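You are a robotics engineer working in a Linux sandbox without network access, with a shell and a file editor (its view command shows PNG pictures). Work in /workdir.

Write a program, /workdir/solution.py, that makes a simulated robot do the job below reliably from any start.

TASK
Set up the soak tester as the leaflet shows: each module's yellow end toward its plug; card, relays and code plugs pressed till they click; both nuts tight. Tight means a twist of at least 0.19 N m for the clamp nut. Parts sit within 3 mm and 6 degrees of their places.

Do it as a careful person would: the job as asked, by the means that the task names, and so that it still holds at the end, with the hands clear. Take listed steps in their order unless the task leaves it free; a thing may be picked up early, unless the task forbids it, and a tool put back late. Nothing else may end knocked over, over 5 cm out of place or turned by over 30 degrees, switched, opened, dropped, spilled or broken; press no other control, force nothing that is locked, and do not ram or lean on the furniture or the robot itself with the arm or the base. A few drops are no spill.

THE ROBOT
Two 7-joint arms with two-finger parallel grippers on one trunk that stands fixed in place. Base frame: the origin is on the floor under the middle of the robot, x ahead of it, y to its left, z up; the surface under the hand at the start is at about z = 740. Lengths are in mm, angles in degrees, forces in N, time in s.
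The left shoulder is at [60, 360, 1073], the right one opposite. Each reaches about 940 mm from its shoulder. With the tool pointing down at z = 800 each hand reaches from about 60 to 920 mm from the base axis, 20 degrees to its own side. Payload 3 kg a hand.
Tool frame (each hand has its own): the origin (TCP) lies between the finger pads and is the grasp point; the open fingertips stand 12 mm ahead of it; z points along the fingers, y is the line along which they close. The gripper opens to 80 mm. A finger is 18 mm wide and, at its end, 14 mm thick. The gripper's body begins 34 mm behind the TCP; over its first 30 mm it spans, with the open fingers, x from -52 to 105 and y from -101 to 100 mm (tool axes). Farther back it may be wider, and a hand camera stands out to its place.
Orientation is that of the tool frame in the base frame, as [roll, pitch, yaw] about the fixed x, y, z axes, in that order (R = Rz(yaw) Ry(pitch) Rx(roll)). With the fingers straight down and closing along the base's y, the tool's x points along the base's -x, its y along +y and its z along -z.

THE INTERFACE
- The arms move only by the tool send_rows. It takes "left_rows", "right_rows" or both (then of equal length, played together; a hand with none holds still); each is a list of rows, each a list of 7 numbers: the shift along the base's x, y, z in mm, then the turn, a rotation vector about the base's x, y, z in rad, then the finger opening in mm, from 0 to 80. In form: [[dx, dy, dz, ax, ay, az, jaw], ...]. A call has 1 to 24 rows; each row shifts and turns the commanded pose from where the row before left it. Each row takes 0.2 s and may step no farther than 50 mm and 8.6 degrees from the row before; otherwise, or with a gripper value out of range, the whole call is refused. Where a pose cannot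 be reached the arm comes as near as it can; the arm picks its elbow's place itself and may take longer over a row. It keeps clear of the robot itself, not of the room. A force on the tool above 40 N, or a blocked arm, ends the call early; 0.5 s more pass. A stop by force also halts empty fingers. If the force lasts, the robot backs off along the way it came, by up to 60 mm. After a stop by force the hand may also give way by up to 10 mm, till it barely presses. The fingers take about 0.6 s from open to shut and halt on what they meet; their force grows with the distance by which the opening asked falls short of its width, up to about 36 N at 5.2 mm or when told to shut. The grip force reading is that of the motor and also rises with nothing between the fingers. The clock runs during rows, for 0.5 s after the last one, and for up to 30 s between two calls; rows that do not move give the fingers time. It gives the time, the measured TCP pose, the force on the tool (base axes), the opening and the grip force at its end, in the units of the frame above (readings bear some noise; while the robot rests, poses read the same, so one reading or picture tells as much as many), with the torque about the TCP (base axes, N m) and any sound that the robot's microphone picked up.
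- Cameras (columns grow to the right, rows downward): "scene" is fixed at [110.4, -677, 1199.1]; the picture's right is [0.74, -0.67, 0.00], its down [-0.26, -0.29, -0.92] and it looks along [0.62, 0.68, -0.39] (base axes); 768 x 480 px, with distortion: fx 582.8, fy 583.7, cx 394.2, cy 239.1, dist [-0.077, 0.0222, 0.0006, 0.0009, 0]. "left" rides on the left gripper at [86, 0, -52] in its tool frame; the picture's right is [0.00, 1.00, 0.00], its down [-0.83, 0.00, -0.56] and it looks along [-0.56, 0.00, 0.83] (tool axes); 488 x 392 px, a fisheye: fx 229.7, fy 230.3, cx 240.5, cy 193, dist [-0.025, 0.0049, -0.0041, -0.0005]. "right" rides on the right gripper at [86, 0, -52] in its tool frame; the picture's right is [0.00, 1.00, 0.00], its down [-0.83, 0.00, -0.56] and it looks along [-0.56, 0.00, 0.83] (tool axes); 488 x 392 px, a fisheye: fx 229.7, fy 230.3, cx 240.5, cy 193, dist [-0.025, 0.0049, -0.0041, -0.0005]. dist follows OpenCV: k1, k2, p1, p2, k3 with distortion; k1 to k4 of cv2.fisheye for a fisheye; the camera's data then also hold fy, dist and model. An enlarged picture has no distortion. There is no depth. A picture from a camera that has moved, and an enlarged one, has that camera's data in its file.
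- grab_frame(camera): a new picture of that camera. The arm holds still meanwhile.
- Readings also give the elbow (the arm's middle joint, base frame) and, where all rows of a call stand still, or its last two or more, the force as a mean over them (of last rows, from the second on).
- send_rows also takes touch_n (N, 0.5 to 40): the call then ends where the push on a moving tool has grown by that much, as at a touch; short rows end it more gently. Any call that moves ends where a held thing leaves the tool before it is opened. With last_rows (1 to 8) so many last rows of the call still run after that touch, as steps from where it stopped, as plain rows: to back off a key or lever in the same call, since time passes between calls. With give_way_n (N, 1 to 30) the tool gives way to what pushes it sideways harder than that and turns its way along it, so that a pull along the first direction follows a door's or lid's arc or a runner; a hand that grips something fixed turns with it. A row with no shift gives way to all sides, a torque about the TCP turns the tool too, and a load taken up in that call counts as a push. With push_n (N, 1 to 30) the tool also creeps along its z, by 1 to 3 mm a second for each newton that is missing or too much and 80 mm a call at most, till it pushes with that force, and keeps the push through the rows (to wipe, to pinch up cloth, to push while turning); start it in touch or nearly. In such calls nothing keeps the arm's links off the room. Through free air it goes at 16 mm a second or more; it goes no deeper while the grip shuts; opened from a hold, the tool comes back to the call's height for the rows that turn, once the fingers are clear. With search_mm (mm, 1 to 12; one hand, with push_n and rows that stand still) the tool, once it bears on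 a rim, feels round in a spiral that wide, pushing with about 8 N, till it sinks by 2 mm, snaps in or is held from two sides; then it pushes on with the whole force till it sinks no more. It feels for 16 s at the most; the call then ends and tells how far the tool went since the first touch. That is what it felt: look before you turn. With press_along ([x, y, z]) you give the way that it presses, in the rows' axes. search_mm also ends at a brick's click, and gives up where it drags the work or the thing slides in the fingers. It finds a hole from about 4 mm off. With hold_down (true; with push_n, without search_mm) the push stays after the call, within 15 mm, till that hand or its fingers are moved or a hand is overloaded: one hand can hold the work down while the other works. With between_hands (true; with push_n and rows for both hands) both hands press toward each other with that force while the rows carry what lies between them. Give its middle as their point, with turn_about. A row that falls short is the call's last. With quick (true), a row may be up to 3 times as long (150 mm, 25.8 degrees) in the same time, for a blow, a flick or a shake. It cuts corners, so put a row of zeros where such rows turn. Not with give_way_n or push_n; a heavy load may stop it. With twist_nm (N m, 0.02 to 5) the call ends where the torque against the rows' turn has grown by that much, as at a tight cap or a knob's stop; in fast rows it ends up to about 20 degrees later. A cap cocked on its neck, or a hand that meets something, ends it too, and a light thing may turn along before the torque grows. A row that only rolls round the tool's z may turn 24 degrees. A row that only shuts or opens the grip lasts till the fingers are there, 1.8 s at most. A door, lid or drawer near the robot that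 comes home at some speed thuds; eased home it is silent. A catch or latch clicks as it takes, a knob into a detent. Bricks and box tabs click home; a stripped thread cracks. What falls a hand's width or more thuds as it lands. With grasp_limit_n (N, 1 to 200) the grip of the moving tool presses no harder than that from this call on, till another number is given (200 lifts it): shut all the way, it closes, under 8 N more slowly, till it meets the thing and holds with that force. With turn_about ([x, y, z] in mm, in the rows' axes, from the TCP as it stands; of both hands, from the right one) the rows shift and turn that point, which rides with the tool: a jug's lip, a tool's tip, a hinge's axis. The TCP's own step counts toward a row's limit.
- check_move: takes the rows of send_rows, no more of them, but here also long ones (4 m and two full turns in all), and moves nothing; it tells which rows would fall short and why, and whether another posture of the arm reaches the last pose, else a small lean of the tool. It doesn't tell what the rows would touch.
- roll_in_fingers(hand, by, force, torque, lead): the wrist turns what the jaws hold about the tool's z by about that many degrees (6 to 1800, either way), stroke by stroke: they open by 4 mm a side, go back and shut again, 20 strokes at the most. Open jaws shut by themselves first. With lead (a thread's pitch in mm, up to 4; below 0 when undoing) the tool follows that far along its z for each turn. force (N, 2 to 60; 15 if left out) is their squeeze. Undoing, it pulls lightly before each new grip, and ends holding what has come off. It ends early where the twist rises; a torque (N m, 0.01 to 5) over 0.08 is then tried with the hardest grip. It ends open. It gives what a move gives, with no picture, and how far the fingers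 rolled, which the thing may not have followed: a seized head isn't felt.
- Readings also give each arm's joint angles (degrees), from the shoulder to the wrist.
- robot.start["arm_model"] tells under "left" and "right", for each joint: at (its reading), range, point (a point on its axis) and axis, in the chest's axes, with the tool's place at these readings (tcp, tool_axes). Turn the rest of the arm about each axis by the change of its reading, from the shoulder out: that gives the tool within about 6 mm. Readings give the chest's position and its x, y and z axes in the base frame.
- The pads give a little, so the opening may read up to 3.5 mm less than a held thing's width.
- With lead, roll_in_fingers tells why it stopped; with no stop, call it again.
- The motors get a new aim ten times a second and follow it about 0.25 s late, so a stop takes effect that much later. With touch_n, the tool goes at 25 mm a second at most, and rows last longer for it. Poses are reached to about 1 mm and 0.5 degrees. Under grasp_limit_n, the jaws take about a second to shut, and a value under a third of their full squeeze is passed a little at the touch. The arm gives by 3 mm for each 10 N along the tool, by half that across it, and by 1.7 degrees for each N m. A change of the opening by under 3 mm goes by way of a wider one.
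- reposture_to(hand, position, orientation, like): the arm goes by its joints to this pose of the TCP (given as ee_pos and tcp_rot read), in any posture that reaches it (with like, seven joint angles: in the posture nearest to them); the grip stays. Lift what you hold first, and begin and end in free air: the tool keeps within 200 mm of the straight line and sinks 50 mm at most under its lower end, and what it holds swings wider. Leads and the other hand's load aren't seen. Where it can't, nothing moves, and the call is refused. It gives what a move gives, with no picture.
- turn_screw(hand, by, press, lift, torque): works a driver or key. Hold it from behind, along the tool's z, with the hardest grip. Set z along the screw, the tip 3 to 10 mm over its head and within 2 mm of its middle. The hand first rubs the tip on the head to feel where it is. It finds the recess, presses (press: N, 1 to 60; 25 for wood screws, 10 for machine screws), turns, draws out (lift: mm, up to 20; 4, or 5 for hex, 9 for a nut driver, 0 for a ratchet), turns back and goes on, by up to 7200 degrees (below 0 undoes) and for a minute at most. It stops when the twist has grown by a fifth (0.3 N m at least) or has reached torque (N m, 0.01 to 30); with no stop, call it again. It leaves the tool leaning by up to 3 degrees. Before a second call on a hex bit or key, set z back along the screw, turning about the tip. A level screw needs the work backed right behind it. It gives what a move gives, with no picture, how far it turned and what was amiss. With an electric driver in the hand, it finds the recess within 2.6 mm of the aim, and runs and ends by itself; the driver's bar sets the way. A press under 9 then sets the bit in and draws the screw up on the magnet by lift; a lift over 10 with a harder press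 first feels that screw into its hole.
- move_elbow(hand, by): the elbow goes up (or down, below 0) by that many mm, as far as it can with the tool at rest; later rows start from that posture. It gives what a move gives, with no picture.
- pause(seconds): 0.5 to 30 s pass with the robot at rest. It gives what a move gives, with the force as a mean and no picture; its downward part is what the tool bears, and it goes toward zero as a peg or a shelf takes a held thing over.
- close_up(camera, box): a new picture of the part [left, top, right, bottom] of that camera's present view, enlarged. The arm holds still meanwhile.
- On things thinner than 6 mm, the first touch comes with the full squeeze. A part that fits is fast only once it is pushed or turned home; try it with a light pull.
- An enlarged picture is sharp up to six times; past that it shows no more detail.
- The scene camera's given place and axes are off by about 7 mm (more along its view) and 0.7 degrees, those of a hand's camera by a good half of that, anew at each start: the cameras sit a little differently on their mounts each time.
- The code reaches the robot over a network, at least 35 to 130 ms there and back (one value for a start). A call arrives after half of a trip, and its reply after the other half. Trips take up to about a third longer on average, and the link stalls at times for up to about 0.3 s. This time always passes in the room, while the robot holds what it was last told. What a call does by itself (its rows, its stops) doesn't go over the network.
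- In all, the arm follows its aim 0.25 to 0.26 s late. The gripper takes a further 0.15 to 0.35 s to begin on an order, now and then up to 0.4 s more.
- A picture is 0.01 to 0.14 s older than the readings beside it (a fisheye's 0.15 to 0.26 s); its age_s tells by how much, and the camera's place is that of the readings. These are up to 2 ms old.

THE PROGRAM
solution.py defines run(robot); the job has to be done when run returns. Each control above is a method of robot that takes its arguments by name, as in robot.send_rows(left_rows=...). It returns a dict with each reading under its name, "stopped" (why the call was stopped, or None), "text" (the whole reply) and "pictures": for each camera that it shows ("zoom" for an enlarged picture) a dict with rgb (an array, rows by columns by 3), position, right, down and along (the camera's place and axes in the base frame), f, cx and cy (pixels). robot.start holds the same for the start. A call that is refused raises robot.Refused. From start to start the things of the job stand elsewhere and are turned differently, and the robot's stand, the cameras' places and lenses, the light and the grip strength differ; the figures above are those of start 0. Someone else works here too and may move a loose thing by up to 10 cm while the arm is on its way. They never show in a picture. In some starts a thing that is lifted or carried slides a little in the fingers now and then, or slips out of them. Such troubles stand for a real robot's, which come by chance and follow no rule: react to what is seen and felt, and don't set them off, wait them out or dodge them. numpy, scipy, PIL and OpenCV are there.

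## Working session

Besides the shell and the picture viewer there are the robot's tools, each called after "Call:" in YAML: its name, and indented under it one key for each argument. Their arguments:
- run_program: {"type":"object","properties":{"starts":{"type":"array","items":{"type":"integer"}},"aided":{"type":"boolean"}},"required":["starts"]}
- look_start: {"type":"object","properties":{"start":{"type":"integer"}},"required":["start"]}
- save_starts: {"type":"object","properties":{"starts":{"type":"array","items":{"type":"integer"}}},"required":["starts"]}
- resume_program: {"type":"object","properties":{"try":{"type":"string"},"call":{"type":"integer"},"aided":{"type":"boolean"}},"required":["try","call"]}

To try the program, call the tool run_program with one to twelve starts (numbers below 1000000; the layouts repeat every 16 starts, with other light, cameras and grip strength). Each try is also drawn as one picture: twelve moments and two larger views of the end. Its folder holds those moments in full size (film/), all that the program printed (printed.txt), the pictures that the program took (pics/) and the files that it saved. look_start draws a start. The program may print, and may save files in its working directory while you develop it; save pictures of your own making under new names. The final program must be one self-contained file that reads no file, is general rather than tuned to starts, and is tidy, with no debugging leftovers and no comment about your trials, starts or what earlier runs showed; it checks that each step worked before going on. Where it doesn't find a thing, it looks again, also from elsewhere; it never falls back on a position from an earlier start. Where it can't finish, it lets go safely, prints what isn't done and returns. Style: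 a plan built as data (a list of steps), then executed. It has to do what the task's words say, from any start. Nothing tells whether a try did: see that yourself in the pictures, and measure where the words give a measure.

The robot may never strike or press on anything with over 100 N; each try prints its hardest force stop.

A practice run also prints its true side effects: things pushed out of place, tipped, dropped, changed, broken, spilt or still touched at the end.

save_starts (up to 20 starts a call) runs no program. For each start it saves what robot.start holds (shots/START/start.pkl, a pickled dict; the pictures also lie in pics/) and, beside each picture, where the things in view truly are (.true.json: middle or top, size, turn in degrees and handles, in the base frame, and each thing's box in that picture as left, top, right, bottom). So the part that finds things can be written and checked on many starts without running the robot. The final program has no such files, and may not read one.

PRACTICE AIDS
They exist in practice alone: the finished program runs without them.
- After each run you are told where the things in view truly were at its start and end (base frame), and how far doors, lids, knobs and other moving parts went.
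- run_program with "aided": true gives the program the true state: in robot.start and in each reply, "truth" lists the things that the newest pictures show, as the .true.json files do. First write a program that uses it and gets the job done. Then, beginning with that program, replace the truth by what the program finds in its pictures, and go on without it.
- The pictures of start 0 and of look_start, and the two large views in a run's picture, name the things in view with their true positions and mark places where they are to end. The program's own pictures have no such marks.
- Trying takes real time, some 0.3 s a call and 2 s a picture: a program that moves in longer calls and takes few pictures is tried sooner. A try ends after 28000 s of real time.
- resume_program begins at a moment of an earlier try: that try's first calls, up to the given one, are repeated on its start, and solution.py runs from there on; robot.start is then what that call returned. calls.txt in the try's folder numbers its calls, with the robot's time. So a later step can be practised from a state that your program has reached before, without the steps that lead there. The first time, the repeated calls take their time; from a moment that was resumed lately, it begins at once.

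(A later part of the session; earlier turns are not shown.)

```bash
cd /workdir && cat src/b_tester.py
```

```text
# ---------------------------------------------------------------- the tester and the cameras' mounts

BENCH = -13.8
BENCH_Z = 740.0
CHANNELS = (72.0, 24.0, -24.0, -72.0)
OUTLINE = (47.6, 33.65)
CIRCUIT = rect(10, 0, 140, 204)
PINS = ((18, -11.5), (-18, 11.5))
PLUG_X, RELAY_X, SLOT_X, STUD_X, STUD_Y, STUD_TOP = -42.0, 40.0, 66.0, 8.0, 122.0, 42.0
LEAFLET_WIDTH = 420.0
CALIBRATION = ((30, 180, 0, 5), (130, 90, 0, 0), (30, 85, 0, 30), (-80, 90, 0, 15), (-30, 85, 45, 25), (10, 85, 90, 8),
               (80, 85, 45, -5), (120, 90, 0, 25), (30, 85, -30, 14), (50, 85, -60, 0))
PLATE = block(10, 0, 148, 280, BENCH, 0)
TESTER = ([PLATE, block(SLOT_X, 0, 10.7, 74, 0, 10)]
          + [post(STUD_X, y, 8, 0, STUD_TOP) for y in (STUD_Y, -STUD_Y)]
          + [block(PLUG_X, y, 6, 8, 0, 6.7) for y in CHANNELS]
          + [block(RELAY_X, y, 6, 14, 0, 6.7) for y in CHANNELS]
          + [post(x, y + dy, 4, 0, 7.2) for y in CHANNELS for x, dy in PINS])


def outline_samples():
    """Points on the four white outlines that are printed on the board, with the lines' directions."""
    points, tangents = [], []
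    for y in CHANNELS:
        for t in np.linspace(-0.42, 0.42, 10):
            for s in (-0.5, 0.5):
                points += [[t * OUTLINE[0], y + s * OUTLINE[1], 0], [s * OUTLINE[0], y + t * OUTLINE[1], 0]]
                tangents += [[1, 0, 0], [0, 1, 0]]
    return np.array(points), np.array(tangents, float)


def bench_gain(view):
    """The gains of red, green and blue that make the bench mid grey."""
    rgb, seen = view.flat(shift(z=BENCH_Z), np.arange(570, 900, 5.0), np.arange(-450, 400, 5.0))
    return 110 / np.median(rgb[seen], axis=0)


def find_tester(view):
    """The tester's rough pose in the base frame from its green board, or None."""
    xs, ys = np.arange(450, 1050, 2.0), np.arange(-500, 500, 2.0)
    rgb, _ = view.flat(shift(z=BENCH_Z - BENCH), xs, ys)
    green = (rgb[..., 1] > 1.25 * rgb[..., 0]) & (rgb[..., 1] > 1.1 * rgb[..., 2])
    green = cv2.morphologyEx(green.astype(np.uint8), cv2.MORPH_CLOSE, np.ones((5, 5), np.uint8))
    for contour in cv2.findContours(green, cv2.RETR_EXTERNAL, cv2.CHAIN_APPROX_SIMPLE)[0]:
        (col, row), (long, short), angle = cv2.minAreaRect(contour)
        if long < short:
            long, short, angle = short, long, angle + 90
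        if abs(2 * long - 204) < 20 and abs(2 * short - 140) < 20:
            middle = shift(xs[0] + 2 * row, ys[0] + 2 * col, BENCH_Z - BENCH)
            return middle @ turn(z=wrap(-angle, 0, 180)) @ shift(-CIRCUIT[:, 0].mean())
    return None


def match_outlines(view):
    """The shift of the tester in its plane by which the outlines cover the lines in the view."""
    xs, ys = np.arange(-42, 42, 0.5), np.arange(-107, 107, 0.5)
    rgb, seen = view.flat(np.eye(4), xs, ys)
    lines = cv2.morphologyEx(rgb[..., 0], cv2.MORPH_TOPHAT, np.ones((5, 5), np.uint8))
    lines = cv2.GaussianBlur(np.minimum(lines, 40) * seen, (0, 0), 1.5)
    pattern = np.zeros(lines.shape, np.float32)
    for y in CHANNELS:
        corners = (rect(0, y, *OUTLINE) - [xs[0], ys[0]])[:, ::-1] * 2
        cv2.polylines(pattern, [np.round(corners).astype(np.int32)], True, 1.0)
    match = cv2.matchTemplate(lines, pattern[30:-30, 30:-30], cv2.TM_CCOEFF)
    row, col = np.unravel_index(match.argmax(), match.shape)
    return shift((row - 30) / 2, (col - 30) / 2)


def measure_outlines(view):
    """Points of the outlines, the pixels at which the view shows them, and the lines' normals there."""
    points, tangents = outline_samples()
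    tester = match_outlines(view)
    scale = view.pixels_per_mm(tester[:3, 3])
    for reach in (2.5, 1.2, 0.7):
        pixels = view.project(apply(tester, points))
        normals = (view.project(apply(tester, points + tangents)) - pixels)[:, ::-1] * [-1, 1]
        normals /= np.linalg.norm(normals, axis=1)[:, None]
        offsets = np.arange(-reach * scale - 5, reach * scale + 5, 0.25)
        red = view.profiles((1, 0, 0), pixels, normals, offsets, 1.5 * scale)
        ridge = gaussian_filter1d(red, 4, axis=1) - gaussian_filter1d(red, 10, axis=1)
        offset, height, good = peaks(ridge[:, 16:-16], offsets[16:-16])
        good &= (height > 2.5) & view.inside(pixels, 8)
        found = pixels + normals * offset[:, None]

        def misses(v, at=tester):
            return ((view.project(apply(at @ nudge(v), points)) - found) * normals).sum(1)

        v = least_squares(lambda v: np.r_[misses(v)[good], 0.1 * v], np.zeros(6), loss='soft_l1', f_scale=0.4).x
        tester = tester @ nudge(v)
    good &= np.abs(misses(v)) < 0.7
    return points[good], found[good], normals[good]


def solve_mount(sightings):
    """The camera's offset on its mount and the tester's pose that explain all the sightings.

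    Each picture's given place is allowed a small error of its own. Also tells how large those are.
    """
    def misses(v):
        correction, tester = nudge(v[:6]), nudge(v[6:12])
        rows = [((view.project(apply(tester, points), shift(*error) @ view.given @ correction) - pixels) * normals)
                .sum(1) / view.pixels_per_mm(tester[:3, 3])
                for (view, (points, pixels, normals)), error in zip(sightings, v[12:].reshape(-1, 3))]
        return np.concatenate(rows + [0.02 * v[:3], 0.2 * v[3:6], 0.5 * v[9:11], v[12:]])

    v = least_squares(misses, np.zeros(12 + 3 * len(sightings)), loss='soft_l1', f_scale=0.3).x
    return nudge(v[:6]), nudge(v[6:12]), np.linalg.norm(v[12:].reshape(-1, 3), axis=1)


def calibrate(arm):
    """Looks at the outlines from several places and angles, to learn the camera's true place."""
    sightings = []
    for aside, distance, yaw, lean in CALIBRATION:
        for back in range(0, 150, 5):
            pose = tool_pose([-back, arm.side * (aside + back / 4), 0], -arm.side * yaw, lean) @ shift(z=-distance)
            if arm.reaches(pose, 705):
                break
        arm.move(pose, step=30, jaw=80)
        view = arm.close_up(prism(rect(0, arm.side * np.clip(aside, -24, 24), 48, 130), 0))
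        found = measure_outlines(view)
        if len(found[0]) >= 40:
            sightings.append((view, found))
    while len(sightings) >= 7:
        correction, tester, errors = solve_mount(sightings)
        if errors.max() < 1.2:
            break
        del sightings[errors.argmax()]
    else:
        raise Trouble('the outlines on the board are not clear to see')
    arm.correction = correction
    arm.work_in(tester)
    log(arm.name, arm.frame[:3, 3], turn_of(arm.frame), arm.correction[:3, 3], turn_of(arm.correction), errors.round(1), len(sightings))  #DBG


def gauge_fingers(arm):
    """Touches a bare spot of the board, to learn how far the fingertips reach past where they seem."""
    spot = tool_pose([PLUG_X, 48 * arm.side, TIP + 4])
    arm.move(shift(z=55) @ spot, jaw=0)
    arm.move(spot, step=15)
    if not arm.feel(9, 2.5, step=0.4):
        raise Trouble('the board is not where it was seen')
    arm.overhang = arm.pose[2, 3] - TIP
    arm.move(shift(z=60) @ spot, step=20)
    log('overhang', round(arm.overhang, 2))  #DBG


def find_leaflet(views):
    """A leaning wall on the line along which the leaflet stands on the bench, or None."""
    xs, ys = np.arange(110, 330, 2.0), np.arange(-450, 550, 4.0)
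    points = []
    for view in views:
        bench, seen = view.flat(shift(z=BENCH), xs - 200, ys)
        grey = np.median(bench[seen])
        rgb, seen = view.flat(shift(z=BENCH), xs, ys)
        white = ((rgb.min(2) > 1.25 * grey) & seen).astype(np.uint8)
        white = cv2.morphologyEx(white, cv2.MORPH_OPEN, np.ones((4, 3), np.uint8))
        points += [(xs[column.argmax()], y) for y, column in zip(ys, white.T) if column.any()]
    if len(points) < 25:
        return None
    points, best = np.array(points), (0, None, None)
    for yaw in np.arange(-25, 25.1, 0.5):
        local = apply(turn(z=-yaw), prism(points, 0))
        near = np.abs(local[:, :1] - np.arange(110, 330, 2.0)) < 3.5
        on_line = local[near[:, near.sum(0).argmax()]]
        best = max(best, (len(on_line), yaw, on_line), key=lambda b: b[0])
    count, yaw, on_line = best
    if count < 25:
        return None
    along = np.unique(on_line[:, 1].round())
    covered = np.abs(along[:, None] - along) < LEAFLET_WIDTH / 2
    along = along[covered[covered.sum(1).argmax()]]
    foot = turn(z=yaw) @ shift(np.median(on_line[:, 0]), (along[0] + along[-1]) / 2, BENCH) @ turn(y=15)
    return block(20, 0, 40, LEAFLET_WIDTH + 70, 0, 230).at(foot)
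```

```bash
cd /workdir && cat src/c_parts.py
```

```text
# ---------------------------------------------------------------- the parts and how they look

WARM, COOL, ROSY, GREEN = (1, 0, -1), (-1, 0, 1), (1, -1, 0), (-1, 1.5, -0.5)
LIGHT, DARK = (0.4, 0.2, 0.4), (-0.34, -0.33, -0.33)
UP, UNDER = (0, 0, 1), (0, 0, -1)


@dataclass
class Shape:
    """A convex piece that is stronger in a tone than its surroundings; a flat one faces one way.

    One that stands out only because it is lit from above is of no use in the hand's shadow.
    """
    corners: np.ndarray
    tone: tuple
    colour: str = None
    facing: tuple = None
    lit: bool = False


@dataclass(eq=False)
class Kind:
    """A kind of part. It is first noticed as a patch of its colour, which its first shapes make up."""
    name: str
    size: tuple
    shapes: list
    solids: list = None
    turns: tuple = (0, 180)
    patch_shapes: int = 1

    def __post_init__(self):
        self.patch = np.vstack([shape.corners for shape in self.shapes[:self.patch_shapes]])
        self.colour = next(shape.colour for shape in self.shapes if shape.colour)
        self.box = block(0, 0, *self.size[:2], 0, self.size[2])
        self.solids = self.solids or [self.box]

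    def middle(self, pose):
        return apply(pose, self.box.pose[:3, 3])


def chip(y):
    return Shape(np.c_[np.full(4, -1.8), rect(y, 21.25, 16, 16)], DARK, 'black', (-1, 0, 0))


def hollow(outline, z=0.0):
    return Shape(prism(outline, z), DARK, facing=UP if z else UNDER)


def plug(colour, tone):
    top = [Shape(prism(rect(0, 0, 11.4, 14.6), 16.8), LIGHT, facing=UP, lit=True)] if tone == LIGHT else []
    body = [Shape(prism(rect(0, 0, 11.1, 14.5), 0.1, 16.95), tone, colour),
            Shape(prism(rect(0, 0, 11.8, 15.2), 10.8, 15.6), tone), hollow(rect(0, 0, 6.6, 8.6))]
    return Kind(f'{colour} plug', (12, 15, 17), top + body)


SOCKET = Kind('socket', (46, 32, 11),
              [Shape(prism(rect(0, 0, 45.85, 31.85), 0.1, 10.9), WARM, 'tan')]
              + [hollow(circle(x, y, 4.8, 12), 10.9) for x, y in PINS])
MODULE = Kind('module', (25, 15, 7),
              [Shape(prism(rect(0, 0, 25.2, 14.65), 0.1, 6.5), DARK, 'black'),
               Shape(prism(rect(-9.1, 0, 4, 10), 7.1), WARM, 'yellow', UP),
               Shape(prism(rect(6.4, 0, 8.8, 10.75), 8.6), LIGHT, 'white', UP)],
              [block(0, 0, 25, 15, 0, 7), block(6.5, 0, 9, 11.5, 6, 9)], turns=(0,))
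CARD = Kind('card', (7, 60, 46),
            [Shape(prism(rect(0, 0, 1.6, 60.2), 7, 35), GREEN, 'green'),
             Shape(prism(rect(0, 0, 6.65, 59.1), 45.6), LIGHT, facing=UP, lit=True),
             Shape(prism(rect(0, 0, 6.7, 59.25), 34.25, 45.7), LIGHT, 'white'), chip(14), chip(-14),
             Shape(prism(rect(0, 0, 1.7, 55), 1, 7), None, 'gold')],
            [block(0, 0, 7, 60, 34, 46), block(0, 0, 4, 58, 0, 34)], turns=(0,))
RELAY = Kind('relay', (14, 22, 20),
             [Shape(prism(rect(0, 0, 13.75, 21.75), 0.1, 19.7), WARM, 'orange'),
              Shape(prism(rect(0, 0, 7.1, 14.1), 20), COOL, 'white', UP), hollow(rect(0, 0, 6.6, 14.6))])
PLUGS = [plug('yellow', WARM), plug('red', ROSY), plug('white', LIGHT), plug('blue', COOL)]
BAR = Kind('clamp bar', (18, 268, 34),
           [Shape(prism(circle(0, y, 24), 0, 24), DARK, 'black') for y in (STUD_Y, -STUD_Y)]
           + [Shape(prism(rect(0, 0, 18, 268), 24, 34), DARK, 'dark')]
           + [hollow(circle(0, y, 9.9, 16), 34) for y in (STUD_Y, -STUD_Y)],
           [block(0, 0, 18, 268, 24, 34), block(0, 0, 8, 156, 17, 24)]
           + [post(0, y, 24, 0, 24) for y in (STUD_Y, -STUD_Y)], patch_shapes=3)
NUT = Kind('nut', (26, 26, 15),
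           [Shape(prism(circle(0, 0, 26.2), 4.7, 14.8), COOL, 'blue'), Shape(prism(circle(0, 0, 16), 0, 5), COOL, 'blue'),
            hollow(circle(0, 0, 8.7, 12), 15), hollow(circle(0, 0, 8.7, 12))],
           [post(0, 0, 26.4, 4.7, 15), post(0, 0, 16, 0, 5)], turns=tuple(range(0, 360, 15)))
KINDS = [BAR, SOCKET, MODULE, CARD, RELAY, NUT, *PLUGS]
HOLDER = block(0, 0, 36, 84, -6, 8)


# ---------------------------------------------------------------- finding and measuring parts

ON_BENCH = (6, 6, 0.3, 0.05, 0.05, 15)


def within(pixels, corners):
    """Which pixels lie inside the convex hull of the corners."""
    ring = cv2.convexHull(corners.astype(np.float32))[:, 0]
    normals = (np.roll(ring, -1, axis=0) - ring)[:, ::-1] * [1, -1]
    return np.all(pixels @ normals.T < (ring * normals).sum(1), axis=1)


def outline_of(view, kind, shape, pose, solids):
    """Points along the visible outline of a shape, in the part's frame, and its normals in the picture."""
    corners = apply(pose, shape.corners)
    sight = view.eye - corners.mean(0)
    averted = not shape.tone or shape.facing and pose[:3, :3] @ shape.facing @ sight < 0.2 * np.linalg.norm(sight)
    if averted or shape.lit and gap(view.tool, pose) < kind.size[2] + 45:
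        return np.zeros((0, 3)), np.zeros((0, 2))
    pixels = view.project(corners)
    ring = cv2.convexHull(pixels.astype(np.float32), returnPoints=False).ravel()
    spacing = max(2.5, 0.9 * view.pixels_per_mm(corners.mean(0)), np.ptp(pixels, axis=0).max() / 60)
    points, tangents = [], []
    for i, j in zip(ring, np.roll(ring, -1)):
        n = int(np.ceil(np.linalg.norm(pixels[j] - pixels[i]) / spacing + 1e-6))
        edge = shape.corners[j] - shape.corners[i]
        points.append(shape.corners[i] + np.outer((np.arange(n) + 1) / (n + 1), edge))
        tangents.append(np.tile(edge / (np.linalg.norm(edge) + 1e-9), (n, 1)))
    points, tangents = np.vstack(points), np.vstack(tangents)
    placed = apply(pose, points)
    seen = view.project(placed)
    normals = (view.project(apply(pose, points + 0.2 * tangents)) - seen)[:, ::-1] * [1, -1]
    normals /= np.linalg.norm(normals, axis=1)[:, None] + 1e-12
    clear = view.inside(seen, 6)
    if shape.tone == DARK:
        clear &= placed[:, 2] > BENCH + 2.5
    behind = np.inf if shape.tone == DARK and not shape.facing else 0.99
    for box in view.hand():
        clear &= box.entry(view.eye, placed, 0.6) >= behind
    for box in [*solids, *(own.at(pose) for own in kind.solids)]:
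        clear &= box.entry(view.eye, placed, -0.5) >= 0.995
    for other in kind.shapes:
        if other is not shape and other.tone == shape.tone and not (other.facing or shape.facing):
            clear &= ~within(seen, view.project(apply(pose, other.corners)))
    return points[clear], normals[clear]


def edges_near(view, kind, pose, solids, reach):
    """The part's outline points, their normals, the nearest edges in the picture and which are clear."""
    scale = view.pixels_per_mm(pose[:3, 3])
    span = max(reach * scale, 2.0)
    offsets = np.arange(-span - 4, span + 4.1, 0.5)
    found = []
    for shape in kind.shapes:
        points, normals = outline_of(view, kind, shape, pose, solids)
        if len(points):
            pixels = view.project(apply(pose, points))
            fall = -2 * gaussian_filter1d(view.profiles(shape.tone, pixels, normals, offsets), 2.4, axis=1, order=1)
            fall = np.sqrt(np.maximum(fall, 0)) * np.exp(-0.25 * (offsets / span) ** 2)
            offset, height, true = peaks(fall[:, 7:-7], offsets[7:-7])
            found.append((points, normals, pixels + normals * offset[:, None], true & (height > 1.3)))
    return [np.concatenate(column) for column in zip(*found)]


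@dataclass
class Fit:
    """A measured pose, with the number of outline points that lie on edges there, and their share
    in all the views and in the last one."""
    pose: np.ndarray
    count: int = 0
    share: float = 0.0
    last_share: float = 0.0


def fit(views, kind, pose, spread=ON_BENCH, reaches=(4, 2, 1, 0.6), solids=(), axes=None):
    """Moves a part from the given pose until its outlines lie on the edges in the views.

    The spread tells how far the part may have shifted along and turned about the axes, which are
    level ones through its middle unless given.
    """
    axes = shift(*kind.middle(pose)) if axes is None else axes
    spread, v = np.array(spread, float), np.zeros(6)
    solids = [box for box in solids if box.distance(axes[None, :3, 3])[0] < max(kind.size) / 2 + 60]

    def moved(change):
        return axes @ nudge(change) @ inverse(axes) @ pose

    def misses(change):
        at = moved(change)
        return np.concatenate([((view.project(apply(at, points)) - pixels) * normals).sum(1)
                               for view, points, normals, pixels, _ in found]) / scales

    for reach in reaches:
        found = [(view, edges_near(view, kind, moved(v), solids, reach)) for view in views]
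        found = [(view, *edges) for view, edges in found if edges and len(edges[0]) >= 8]
        if not found:
            return Fit(pose)
        scales = np.concatenate([np.full(len(f[1]), f[0].pixels_per_mm(axes[:3, 3])) for f in found])
        clear, noise = np.concatenate([f[4] for f in found]), np.hypot(0.08, 0.3 / scales)
        miss, step = misses(v), np.zeros(6)
        slope = np.stack([(misses(v + 0.01 * e) - miss) / 0.01 for e in np.eye(6)], 1)
        for tolerance in np.array([1.0, 0.6, 0.4, 0.25, 0.25]) * reach:
            weight = clear / (1 + ((miss + slope @ step) / np.maximum(tolerance, noise)) ** 2) ** 2
            weight *= 16 * len(found) / len(miss) / noise ** 2
            step = -np.linalg.solve(slope.T * weight @ slope + np.diag(spread ** -2),
                                    slope.T @ (weight * miss) + v / spread ** 2)
        v = v + step
    on_edge = clear & (np.abs(miss + slope @ step) < 0.3 + 0.6 / scales)
    return Fit(moved(v), int(on_edge.sum()), float(on_edge.mean()), float(on_edge[-len(found[-1][1]):].mean()))


def coloured(view, kind, pose):
    """The share of the part's patch that has the part's colour in the view."""
    hull = cv2.convexHull(np.clip(view.project(apply(pose, kind.patch)), -999, 999).astype(np.int32))
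    mask = cv2.fillConvexPoly(np.zeros(view.rgb.shape[:2], np.uint8), hull, 1)
    return float((view.colour(kind.colour) & mask).sum() / max(mask.sum(), 1))


def hull_of(points):
    """The convex hull of points in a plane, and its centre."""
    hull = cv2.convexHull(np.asarray(points[:, :2], np.float32))
    m = cv2.moments(hull)
    return hull, (np.array([m['m10'], m['m01']]) / m['m00'] if m['m00'] else hull.mean((0, 1)))


def on_bench(point):
    return -245 < point[0] < 210 and abs(point[1]) < 580


def guesses(view, kind, level):
    """Rough poses of parts of a kind that stand at this level, from the patches of its colour."""
    height = level + kind.patch[:, 2].mean()
    mask = view.colour(kind.colour) & ~view.covered(view.hand()[:-1])
    mask = cv2.morphologyEx(mask, cv2.MORPH_CLOSE, np.ones((3, 3), np.uint8))
    for contour in cv2.findContours(mask, cv2.RETR_EXTERNAL, cv2.CHAIN_APPROX_NONE)[0]:
        patch, middle = hull_of(view.on_level(contour[:, 0], height))
        _, sides, angle = cv2.minAreaRect(patch)
        if not (0.6 * max(kind.size[:2]) < max(sides) < np.linalg.norm(kind.size) + 35 and on_bench(middle)):
            continue
        best, most = None, 0.45
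        for yaw in range(0, 180, 15):
            pose = shift(*middle, level) @ turn(z=angle + yaw)
            hull, centre = hull_of(view.on_level(view.project(apply(pose, kind.patch)), height))
            common = cv2.intersectConvexConvex(patch, (hull + middle - centre).astype(np.float32))[0]
            cover = common / (cv2.contourArea(patch) + cv2.contourArea(hull) - common + 1e-6)
            if cover > most:
                best, most = shift(*(middle - centre)) @ pose, cover
        if best is not None:
            yield best


def distinct(fits, kind):
    """The fits that are of different parts, the clearest first."""
    best = []
    for f in sorted(fits, key=lambda f: -f.share ** 3 * f.count):
        if all(gap(f.pose, other.pose) > 0.8 * max(kind.size[:2]) for other in best):
            best.append(f)
    return best


def recognise(views, kind, level, solids=(), last_seen=()):
    """The parts of a kind that the views show standing at this level, the clearest first."""
    found = []
    spread = (6, 6, 0.5, 3, 3, 15) if kind is CARD else ON_BENCH
    for view in views:
        for guess in [*guesses(view, kind, level), *last_seen]:
            whole = kind is BAR or view.inside(view.project(apply(guess, kind.box.corners())), 3).all()
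            if not whole or any(f.share > 0.8 and gap(guess, f.pose) < 8 for f in found):
                continue
            flips = (0,) if len(kind.turns) > 1 else (0, 180)
            rough = [fit([view], kind, guess @ turn(z=flip), spread, (5, 3, 1.5), solids) for flip in flips]
            fine = fit(views, kind, max(rough, key=lambda f: f.count).pose, spread, (3, 1.5, 1), solids)
            middle = kind.middle(fine.pose)[None]
            if (fine.share > 0.62 and coloured(view, kind, fine.pose) > (0.1 if kind is BAR else 0.25)
                    and all(box.distance(middle)[0] > 1 for box in solids)):
                found.append(fine)
    return distinct(found, kind)
```

```bash
cd /workdir && cat src/c_strays.py src/d_plan.py
```

```text
# ---------------------------------------------------------------- parts that lie anyhow

def paint_of(kind, count=200):
    """Points all over the part, by their colour, each with its outward normal."""
    random, pieces = np.random.default_rng(0), [shape for shape in kind.shapes if shape.colour]
    hulls = [ConvexHull(np.vstack([shape.corners, shape.corners - 2.5 * np.array(shape.facing or (0, 0, 0))]))
             for shape in pieces]
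    total, paint = sum(hull.area for hull in hulls), {}
    for shape, hull in zip(pieces, hulls):
        triangles = hull.points[hull.simplices]
        areas = np.linalg.norm(np.cross(*(triangles[:, 1:] - triangles[:, :1]).transpose(1, 0, 2)), axis=1)
        chosen = np.searchsorted(np.cumsum(areas), np.arange(0.5, count * hull.area / total) * 2 * total / count)
        chosen = np.minimum(chosen, len(areas) - 1)
        points = np.einsum('nk,nkd->nd', random.dirichlet((1, 1, 1), len(chosen)), triangles[chosen])
        normals = hull.equations[chosen, :3]
        bare = normals @ shape.facing > 0.5 if shape.facing else np.ones(len(points), bool)
        for other in hulls:
            if other is not hull:
                bare &= (points @ other.equations[:, :3].T + other.equations[:, 3]).max(1) > 0
        paint[shape.colour] = np.vstack([paint.get(shape.colour, np.zeros((0, 6))), np.c_[points, normals][bare]])
    return paint


PAINT = {kind: paint_of(kind) for kind in KINDS}


def depth_in_ground(points):
    """How far each point is within the bench or the tester's plate."""
    inside = (PLATE.half - np.abs(points - PLATE.pose[:3, 3]))[..., :2].min(-1)
    return np.maximum(np.maximum(np.minimum(inside, -points[..., 2]), BENCH - points[..., 2]), 0)


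def evidence(view, kind, point, known, solids):
    """For each of the part's colours a picture that speaks for or against the part showing there.

    It is near 0 where a known thing has that colour or may hide the part.
    """
    grid = np.mgrid[:view.size[1]:8, :view.size[0]:8][::-1].transpose(1, 2, 0) + 3.5
    level = view.on_level(grid.reshape(-1, 2), point[2])
    hidden = np.min([box.entry(view.eye, level, 0.5) for box in solids + view.hand()], axis=0) < 1
    against = cv2.resize(0.7 * (hidden.reshape(grid.shape[:2]) - 1.0), view.size)
    return {colour: np.where(view.colour(colour), 1 - 0.9 * view.covered(known[colour]), against).astype(np.float32)
            for colour in PAINT[kind]}


def paint_search(views, kind, point, known, solids):
    """Poses near a point at which the part covers as much of its colours in the views as it can."""
    random, middle = np.random.default_rng(0), kind.box.pose[:3, 3]
    pictures = [evidence(view, kind, point, known, solids) for view in views]

    def scores(turns, places, maps):
        total, axes = np.zeros(len(places)), turns.as_matrix().transpose(0, 2, 1)
        for colour, paint in PAINT[kind].items():
            points, normals = (paint[:, :3] - middle) @ axes + places[:, None], paint[:, 3:] @ axes
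            total -= 0.3 * len(views) * np.maximum(depth_in_ground(points) - 0.5, 0).sum(1)
            for view, picture in zip(views, maps):
                sight = (view.eye - point) / np.linalg.norm(view.eye - point)
                q = view.project(points.reshape(-1, 3)).astype(np.float32).reshape(len(places), -1, 2)
                total += (cv2.remap(picture[colour], q, None, cv2.INTER_LINEAR) * np.maximum(normals @ sight, 0)).sum(1)
        return total

    strides = np.maximum(np.array(kind.size) / 20, 0.8)
    twists = np.minimum(0.3 / np.maximum(np.roll(strides, 1), np.roll(strides, 2)), 0.15)
    turns = Rotation.random(1200, random_state=0)
    if kind is BAR:
        turns = Rotation.from_euler('yxz', random.normal(size=(1200, 3)) * [15, 5, 180], degrees=True)
    places = point + turns.apply(random.normal(size=(1200, 3)) * 4 * strides)
    for size, rounds, keep in ((4, 8, 500), (2.5, 12, 200), (1.5, 20, 80), (0.7, 30, 80)):
        maps = [{colour: cv2.GaussianBlur(image, (0, 0), 0.4 * size * max(view.pixels_per_mm(point), 3))
                 for colour, image in picture.items()} for view, picture in zip(views, pictures)]
        best = scores(turns, places, maps)
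        for _ in range(rounds):
            jolt = random.normal(size=(2, len(best), 3)) * size * random.uniform(0, 1, (2, len(best), 1))
            tried = turns * Rotation.from_rotvec(twists * jolt[0]), places + turns.apply(strides * jolt[1])
            score = scores(*tried, maps)
            better = (score > best)[:, None]
            turns = Rotation.from_quat(np.where(better, tried[0].as_quat(), turns.as_quat()))
            places, best = np.where(better, tried[1], places), np.maximum(score, best)
        order = np.argsort(-best)[:keep]
        turns, places, best = turns[order], places[order], best[order]
    poses = []
    for v, place, score in zip(turns.as_rotvec(), places, best):
        pose = shift(*place) @ turn(*np.degrees(v)) @ shift(*-middle)
        if score > 0.6 * best[0] > 0 and not any(alike(kind, pose, other) for other in poses):
            poses.append(pose)
    return poses[:12]


def alike(kind, a, b):
    return any(angle_between(a @ turn(z=yaw), b) < 15 for yaw in kind.turns) and gap(a, b) < 5


def mix_ups(kind, pose):
    """The other ways in which the part would fill about the same space."""
    poses = [pose]
    for v in Rotation.create_group('O').as_rotvec(degrees=True):
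        other = pose @ kind.box.pose @ turn(*v) @ inverse(kind.box.pose)
        if (np.abs(np.abs(turn(*v)[:3, :3]) @ kind.size - kind.size).max() < 3.5
                and not any(alike(kind, other, p) for p in poses)):
            poses.append(other)
    return poses


def locate(views, kind, point, known, solids):
    """The pose of a part that lies anyhow near a point, or None. Its edges tell which way up it is."""
    def best_of(poses):
        fits = [fit(views, kind, pose, (3, 3, 3, 8, 8, 8), (4, 2, 1, 0.6, 0.4), solids) for pose in poses]
        fits = [found for found in fits if depth_in_ground(apply(found.pose, SKINS[kind])).max() < 3]
        log('  locate', kind.name, *[f'{f.count}/{f.share:.2f}/{tilt_of(f.pose):.0f}' for f in sorted(fits, key=lambda f: -f.count * f.share ** 2)[:2]], end='')  #DBG
        return max(fits, key=lambda found: found.count * found.share ** 2, default=Fit(shift(*point)))

    found = best_of(paint_search(views, kind, point, known, solids))
    found = best_of(mix_ups(kind, found.pose))
    if found.share < 0.55:
        return None
    pose = min((found.pose @ turn(z=yaw) for yaw in (range(90) if kind is NUT else [0])), key=lambda p: abs(p[2, 1]))
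    down = max([*np.eye(3), *-np.eye(3)], key=lambda axis: pose[2, :3] @ axis)
    slant = np.degrees(np.cross(pose[:3, :3] @ down, UP))
    level = shift(*kind.middle(pose)) @ turn(*slant) @ shift(*-kind.middle(pose)) @ pose
    flat = fit(views, kind, level, (3, 3, 3, 0.01, 0.01, 8), (2, 1, 0.6, 0.4), solids)
    return flat.pose if np.linalg.norm(slant) < 9 and flat.count > 0.88 * found.count and kind is not CARD else pose


def odd_patches(views, kind, known):
    """Points where the views show a patch of a part's main colours that no known thing accounts for.

    Each comes with a measure of how unlike the part its size is.
    """
    area = np.prod(sorted(kind.size)[1:]) * (0.3 if kind is CARD else 0.8)
    for view, colour in product(views, ('green', 'white') if kind is CARD else [kind.colour]):
        scale = view.pixels_per_mm(view.on_level(view.size / 2, 0)[0])
        explained = cv2.dilate(view.covered(known[colour] + view.hand()[:-1]), np.ones((int(2 * scale) * 2 + 1,) * 2))
        mask = cv2.morphologyEx(view.colour(colour) & ~explained, cv2.MORPH_OPEN, np.ones((int(scale) * 2 + 1,) * 2))
        _, _, stats, middles = cv2.connectedComponentsWithStats(mask)
        for pixels, middle in zip(stats[1:, 4], middles[1:]):
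            point = view.on_level(middle, 9)[0]
            if PLATE.distance(point[None] * [1, 1, 0])[0] > 3:
                point = view.on_level(middle, BENCH + 8)[0]
            unlike = abs(np.log(pixels / view.pixels_per_mm(point) ** 2 / area))
            if on_bench(point) and unlike < 2.3:
                yield point, unlike


# ---------------------------------------------------------------- grips, clearance and routes

@dataclass
class Handling:
    """How a kind of part is held and put in.

    tips: heights of the fingertips over its underside, the best first; offsets: shifts of the grip
    along the pads; entry: how far over its seat it first meets its guides; drop: from how far over
    its seat it may be let go.
    """
    tips: tuple
    entry: float
    offsets: tuple = (0,)
    drop: float = 0.0
    clicks: bool = False
    rolls: tuple = (0,)


HANDLING = {SOCKET: Handling((3, 5), 7.2, (0, 6, -6), drop=3.0),
            MODULE: Handling((2.8,), 2.8, (0, 3, -3), drop=0.75),
            CARD: Handling((28,), 6.5, clicks=True),
            RELAY: Handling((6, 10, 14.5), 6.7, (0, 3, -3), clicks=True),
            BAR: Handling((17,), STUD_TOP, (0, 25, -25, 50, -50, 70, -70, 90, -90), rolls=(0, 8, 14, 20, 26, 30)),
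            NUT: Handling((4, 8), STUD_TOP - 34),
            **{kind: Handling((4, 8, 12), 6.7, (0, 3, -3), clicks=True) for kind in PLUGS}}


@dataclass
class Grip:
    """The tool's pose in a part's frame, the width between the pads and what speaks against it.

    A rough grip will do for carrying but not for putting in. A rolled one holds the part by two of
    its edges, and the hand comes and goes at that slant.
    """
    tool: np.ndarray
    width: float
    cost: float
    rough: bool

    def back(self, pose, height):
        """The tool's pose when it is drawn back from a part at this pose."""
        across = pose[:3, :3] @ self.tool[:3, 1]
        way = UP - across * across[2]
        return shift(*way * height / way[2])


def grips_of(kind):
    how, grips = HANDLING[kind], []
    yaws = (0, 90, 180, 270)[:{1: 4, 2: 2}.get(len(kind.turns), 1)]
    leans = (0, 4, 8, 12, 16, 20, 25, 30, 35, 40)
    for yaw, lean, tip, offset, roll in product(yaws, {*leans, *(-a for a in leans)}, how.tips, how.offsets,
                                                {*how.rolls, *(-a for a in how.rolls)}):
        width = kind.size[1 if yaw % 180 == 0 else 0]
        if width > 70 or (kind is BAR and abs(lean) > 8):
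            continue
        a = np.radians(abs(lean))
        height = tip + TIP * np.cos(a) + 9 * np.sin(a)
        tool = turn(z=yaw) @ shift(offset, 0, height) @ turn(x=roll) @ tool_pose((0, 0, 0), 0, lean)
        cost = ((lean / 12) ** 2 + (roll / 10) ** 2 + 8 * (tip - how.tips[0]) / (kind.size[2] - tip)
                + 14 * abs(offset) / max(kind.size[:2]))
        rough = bool(roll or abs(offset) > 30 or kind is NUT and lean)
        grips.append(Grip(tool, width + min(abs(roll) / 7, 2.6), cost, rough))
    return sorted(grips, key=lambda grip: grip.cost)


def grips_all_round(kind, pose):
    """Grips from above across any two of a part's faces that stand about upright at this pose."""
    grips, middle = [], kind.solids[0].pose[:3, 3]
    for across, first, second in (np.roll(np.eye(3), k, axis=0) for k in range(3)):
        width = across @ kind.size
        if width > 70 or abs(pose[2, :3] @ across) > 0.5:
            continue
        centre = middle + across * (across @ (kind.box.pose[:3, 3] - middle))
        face = np.array(list(product(np.arange(-29.5, 30), repeat=2))) @ [first, second]
        for side in (-0.5, 0.5):
            gaps = [box.distance(centre + face + side * width * across) for box in kind.solids]
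            face = face[np.min(gaps, axis=0) < 0.45]
        for sign, angle in product((1, -1), np.radians(range(0, 360, 5))):
            along, axes = first * np.cos(angle) + second * np.sin(angle), shift(*centre)
            axes[:3, :3] = np.c_[np.cross(sign * across, along), sign * across, along]
            if pose[2, :3] @ along > -0.5:
                continue
            spots = face @ axes[:3, [0, 2]]
            for x, z in product(np.arange(-9, 9.1, 1.5), np.arange(0, 20, 1.5)):
                touched = spots[(np.abs(spots + [x, z - 3]) < 9).all(1)]
                if len(touched) >= 24:
                    cost = 400 / min(len(touched), 160) + np.linalg.norm(touched.mean(0)) / 2 + (x / 8) ** 2
                    grips.append(Grip(axes @ shift(-x, 0, -z), width, cost, True))
    return grips


def skin(box, spacing):
    """Points all over a block's faces."""
    grids = [np.linspace(-1, 1, int(np.ceil(2 * h / spacing)) + 1) for h in box.half]
    points = np.stack(np.meshgrid(*grids), -1).reshape(-1, 3)
    return apply(box.pose, points[np.abs(points).max(1) > 0.999] * box.half)


def hand_skin():
    """Points on the hand: place when shut, side that they open to, and berth to give."""
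    rows = []
    for box in fingers(0):
        points = skin(box, 3.5)
        berth = 0.0 if box.pose[2, 3] > 0 else 0.5
        rows.append(np.c_[points, np.tile([np.sign(box.pose[1, 3]), berth], (len(points), 1))])
    for box in [*PALM, WRIST]:
        points = skin(box, 7)
        points = points[box.distance(points) < 3]
        rows.append(np.c_[points, np.tile([0, 3.0], (len(points), 1))])
    return np.vstack(rows)


HAND = hand_skin()
HAND_CORNERS = np.vstack([np.c_[box.corners(), np.full(8, berth)]
                          for boxes, berth in ((fingers(30), 0.0), (PALM, 3.0)) for box in boxes])
GRIPS = {kind: grips_of(kind) for kind in KINDS}
SKINS = {kind: np.vstack([skin(box, 4) for box in kind.solids]) for kind in KINDS}


def room_round(points, berths, solids, enough):
    """The least clearance between the points and the bench or solids, as far as it is under enough."""
    least = min(enough, np.min(points[:, 2] - BENCH - berths))
    for box in solids:
        near = (np.abs(points - box.pose[:3, 3]) < np.abs(box.pose[:3, :3]) @ box.half + enough + 3).all(1)
        if near.any():
            least = min(least, np.min(box.distance(points[near]) - berths[near]))
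    return least


def room_for_hand(tool, opening, solids, enough=5.0):
    points = apply(tool, HAND[:, :3] + np.outer(HAND[:, 3], [0, opening / 2, 0]))
    near = [box for box in solids if np.linalg.norm(box.pose[:3, 3] - tool[:3, 3]) - np.linalg.norm(box.half) < 200]
    top = max([BENCH] + [box.pose[2, 3] + np.abs(box.pose[2, :3]) @ box.half for box in near])
    low = points[:, 2] < top + enough + 3
    return room_round(points[low], HAND[low, 4], near, enough) if low.any() else enough


def room_for_part(kind, pose, solids, enough=5.0):
    points = apply(pose, SKINS[kind])
    return room_round(points, np.zeros(len(points)), solids, enough)


@dataclass(eq=False)
class Part:
    """A part that is in doubt has to be looked at from all sides before it is taken."""
    kind: Kind
    pose: np.ndarray
    seated: bool = False
    in_doubt: bool = False

    @property
    def astray(self):
        """Whether it neither stands on the bench nor sits in its seat."""
        return not self.seated and (tilt_of(self.pose) > 6 or self.pose[2, 3] > BENCH + 9)


@dataclass
class Leg:
    """One carry: the arm takes the part at its start pose with a grip and brings it to the goal."""
    cost: float
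    arm: Arm
    part: Part
    grip: Grip
    start: np.ndarray
    goal: np.ndarray
    final: bool


def stance(arm, kind, grip, pose, solids, at_seat):
    """The cost of holding a part at a pose with this grip, and the best of the part's like turns."""
    best = (np.inf, None)
    lift, play = (HANDLING[kind].drop, 4) if at_seat else (0, 7)
    for yaw in kind.turns:
        turned = pose @ turn(z=yaw)
        tool = turned @ grip.tool
        if arm.reaches(tool):
            cost = (max(arm.stretch(tool)[0] - 700, 0) / 6) ** 2 + (yaw_of(tool @ DOWN) / 80) ** 2
            if cost < best[0]:
                room = room_for_hand(shift(z=lift) @ tool, grip.width + play, solids)
                if room >= 0.5 and cost + 6 / room - 1.2 < best[0]:
                    best = (cost + 6 / room - 1.2, turned)
    return best


def best_leg(arms, part, goal, solids, final, bound):
    """The cheapest carry of a part to a goal, if one costs less than the bound."""
    best = None
    for grip, arm in product(GRIPS[part.kind], arms):
        if grip.cost >= bound:
            break
        if final and grip.rough:
            continue
        if not any(arm.reaches(goal @ turn(z=yaw) @ grip.tool) for yaw in part.kind.turns[:2]):
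            continue
        taking, start = stance(arm, part.kind, grip, part.pose, solids, False)
        if grip.cost + taking < bound:
            putting, end = stance(arm, part.kind, grip, goal, solids, final)
            if grip.cost + taking + putting < bound:
                bound = grip.cost + taking + putting
                best = Leg(bound, arm, part, grip, start, end, final)
    return best


def free_spots(kind, solids, near):
    """A few places on the bench in front of the tester with room for the part, the handiest first."""
    spots = []
    for x, y in product(range(-190 if kind is not BAR else -150, -100, 20), range(-180, 181, 20)):
        pose = shift(x, y, BENCH)
        points = apply(pose, SKINS[kind][::5])
        room = min(box.distance(points).min() for box in solids)
        if room > 12:
            spots.append((np.hypot(x - near[0], y - near[1]) / 12 - min(room, 42), pose))
    chosen = []
    for _, pose in sorted(spots, key=lambda spot: spot[0]):
        if len(chosen) < 4 and all(gap(pose, other) > 55 for other in chosen):
            chosen.append(pose)
    return chosen


def settling(kind, up):
    """The cost of letting a part go with this direction of its own upward: the quarter turns that it
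    then still lacks, and how far it tips before it lies. The card has to lie with its chips up."""
    if kind is CARD:
        return np.inf if abs(up[0]) < 0.08 or up[2] < -0.2 else 40 * (up[0] > 0) + 15 * (1 - abs(up[0]))
    _, aside, down = np.argsort(np.abs(up))
    slant = np.arccos(min(abs(up[down]), 1)) / np.arctan2(kind.size[aside], kind.size[down])
    return np.inf if slant > 0.55 else 40 * (1 - round(up[2])) + 30 * slant ** 2


@cache
def ways_to_lie(kind, axis):
    """Poses on the bench's level, turned about one of the part's axes, from which it settles; and their costs."""
    poses = [turn(x=90 * (axis == 2)) @ turn(*np.eye(3)[axis] * angle) for angle in range(0, 360, 5)]
    poses = [shift(*-kind.middle(pose)[:2], BENCH - apply(pose, SKINS[kind])[:, 2].min()) @ pose for pose in poses]
    return np.array(poses), np.array([settling(kind, pose[2, :3]) for pose in poses])


def strain(tools):
    """The cost of the hand's lean and nearness to the bench at each of these poses."""
    room = (tools[:, 2, :3] @ HAND_CORNERS[:, :3].T - HAND_CORNERS[:, 3]).min(1) + tools[:, 2, 3] - BENCH
    return np.where((room > 0.8) & (tools[:, 2, 2] < -0.48), 6 * (1 + tools[:, 2, 2]) + 3 / np.clip(room, 0.8, 3), np.inf)


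def best_way_to_lie(kind, grip):
    poses, costs = ways_to_lie(kind, int(np.abs(grip.tool[:3, 1]).argmax()))
    costs = costs + strain(poses @ grip.tool)
    return costs.min(), poses[costs.argmin()]


def places_to_lie(arm, kind, grip, lying, solids, near):
    """Free places for a part that is let go at this slant, with room for the hand, the handiest first."""
    places = []
    for x, y, yaw in product((-190, -160, -130), range(-240, 241, 40), range(0, 360, 30)):
        pose = shift(x, y) @ turn(z=yaw) @ lying
        tool = pose @ grip.tool
        if arm.reaches(tool, 690):
            awkward = abs(arm.stretch(tool)[0] - 590) / 40 + abs(arm.stretch(tool)[1] + 40) / 60
            places.append((np.hypot(x - near[0], y - near[1]) / 60 + awkward, pose))
    for berth in (45, 25, 10):
        for _, pose in sorted(places, key=lambda place: place[0]):
            points = apply(pose, SKINS[kind][::5])
            if (min(box.distance(points).min() for box in solids) > berth
                    and room_for_hand(shift(z=5) @ pose @ grip.tool, grip.width + 7, solids, 6) > 5):
                yield pose


def righting_legs(arms, part, solids):
    """Carries that bring a part to a free place and as near to upright as the hand's lean allows."""
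    kind, options = part.kind, []
    for grip in GRIPS[kind] if kind is BAR else grips_all_round(kind, part.pose):
        cost = grip.cost + strain((part.pose @ grip.tool)[None])[0]
        if cost < np.inf and any(arm.reaches(part.pose @ grip.tool) for arm in arms):
            letting_go, lying = best_way_to_lie(kind, grip)
            options.append((cost + letting_go, grip, lying))
    legs = []
    for cost, grip, lying in sorted(options, key=lambda option: option[0]):
        if cost > min([leg.cost for leg in legs], default=1e9) + 3:
            break
        room = room_for_hand(part.pose @ grip.tool, grip.width + 7, solids)
        legs += [Leg(cost + 6 / room, arm, part, grip, part.pose, lying, False)
                 for arm in arms if room >= 0.5 and arm.reaches(part.pose @ grip.tool)]
    for leg in sorted(legs, key=lambda leg: leg.cost):
        for goal in islice(places_to_lie(leg.arm, kind, leg.grip, leg.goal, solids, part.pose[:2, 3]), 12):
            yield replace(leg, goal=goal)


def flat_card_leg(arms, part, seat, solids):
    """A carry of a fallen card straight to its slot: the hand leans one way here and the other way there."""
    best = None
    for grip in grips_all_round(CARD, part.pose):
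        ends = np.array([part.pose, seat]) @ grip.tool
        cost = grip.cost + strain(ends).sum()
        for arm in arms:
            if grip.width == CARD.size[1] and cost < (best.cost if best else np.inf) and all(map(arm.reaches, ends)):
                rooms = np.array([room_for_hand(tool, grip.width + 7, solids) for tool in ends])
                if rooms.min() >= 0.5 and (not best or cost + (3 / rooms).sum() < best.cost):
                    best = Leg(cost + (3 / rooms).sum(), arm, part, grip, part.pose, seat, True)
    return best
```

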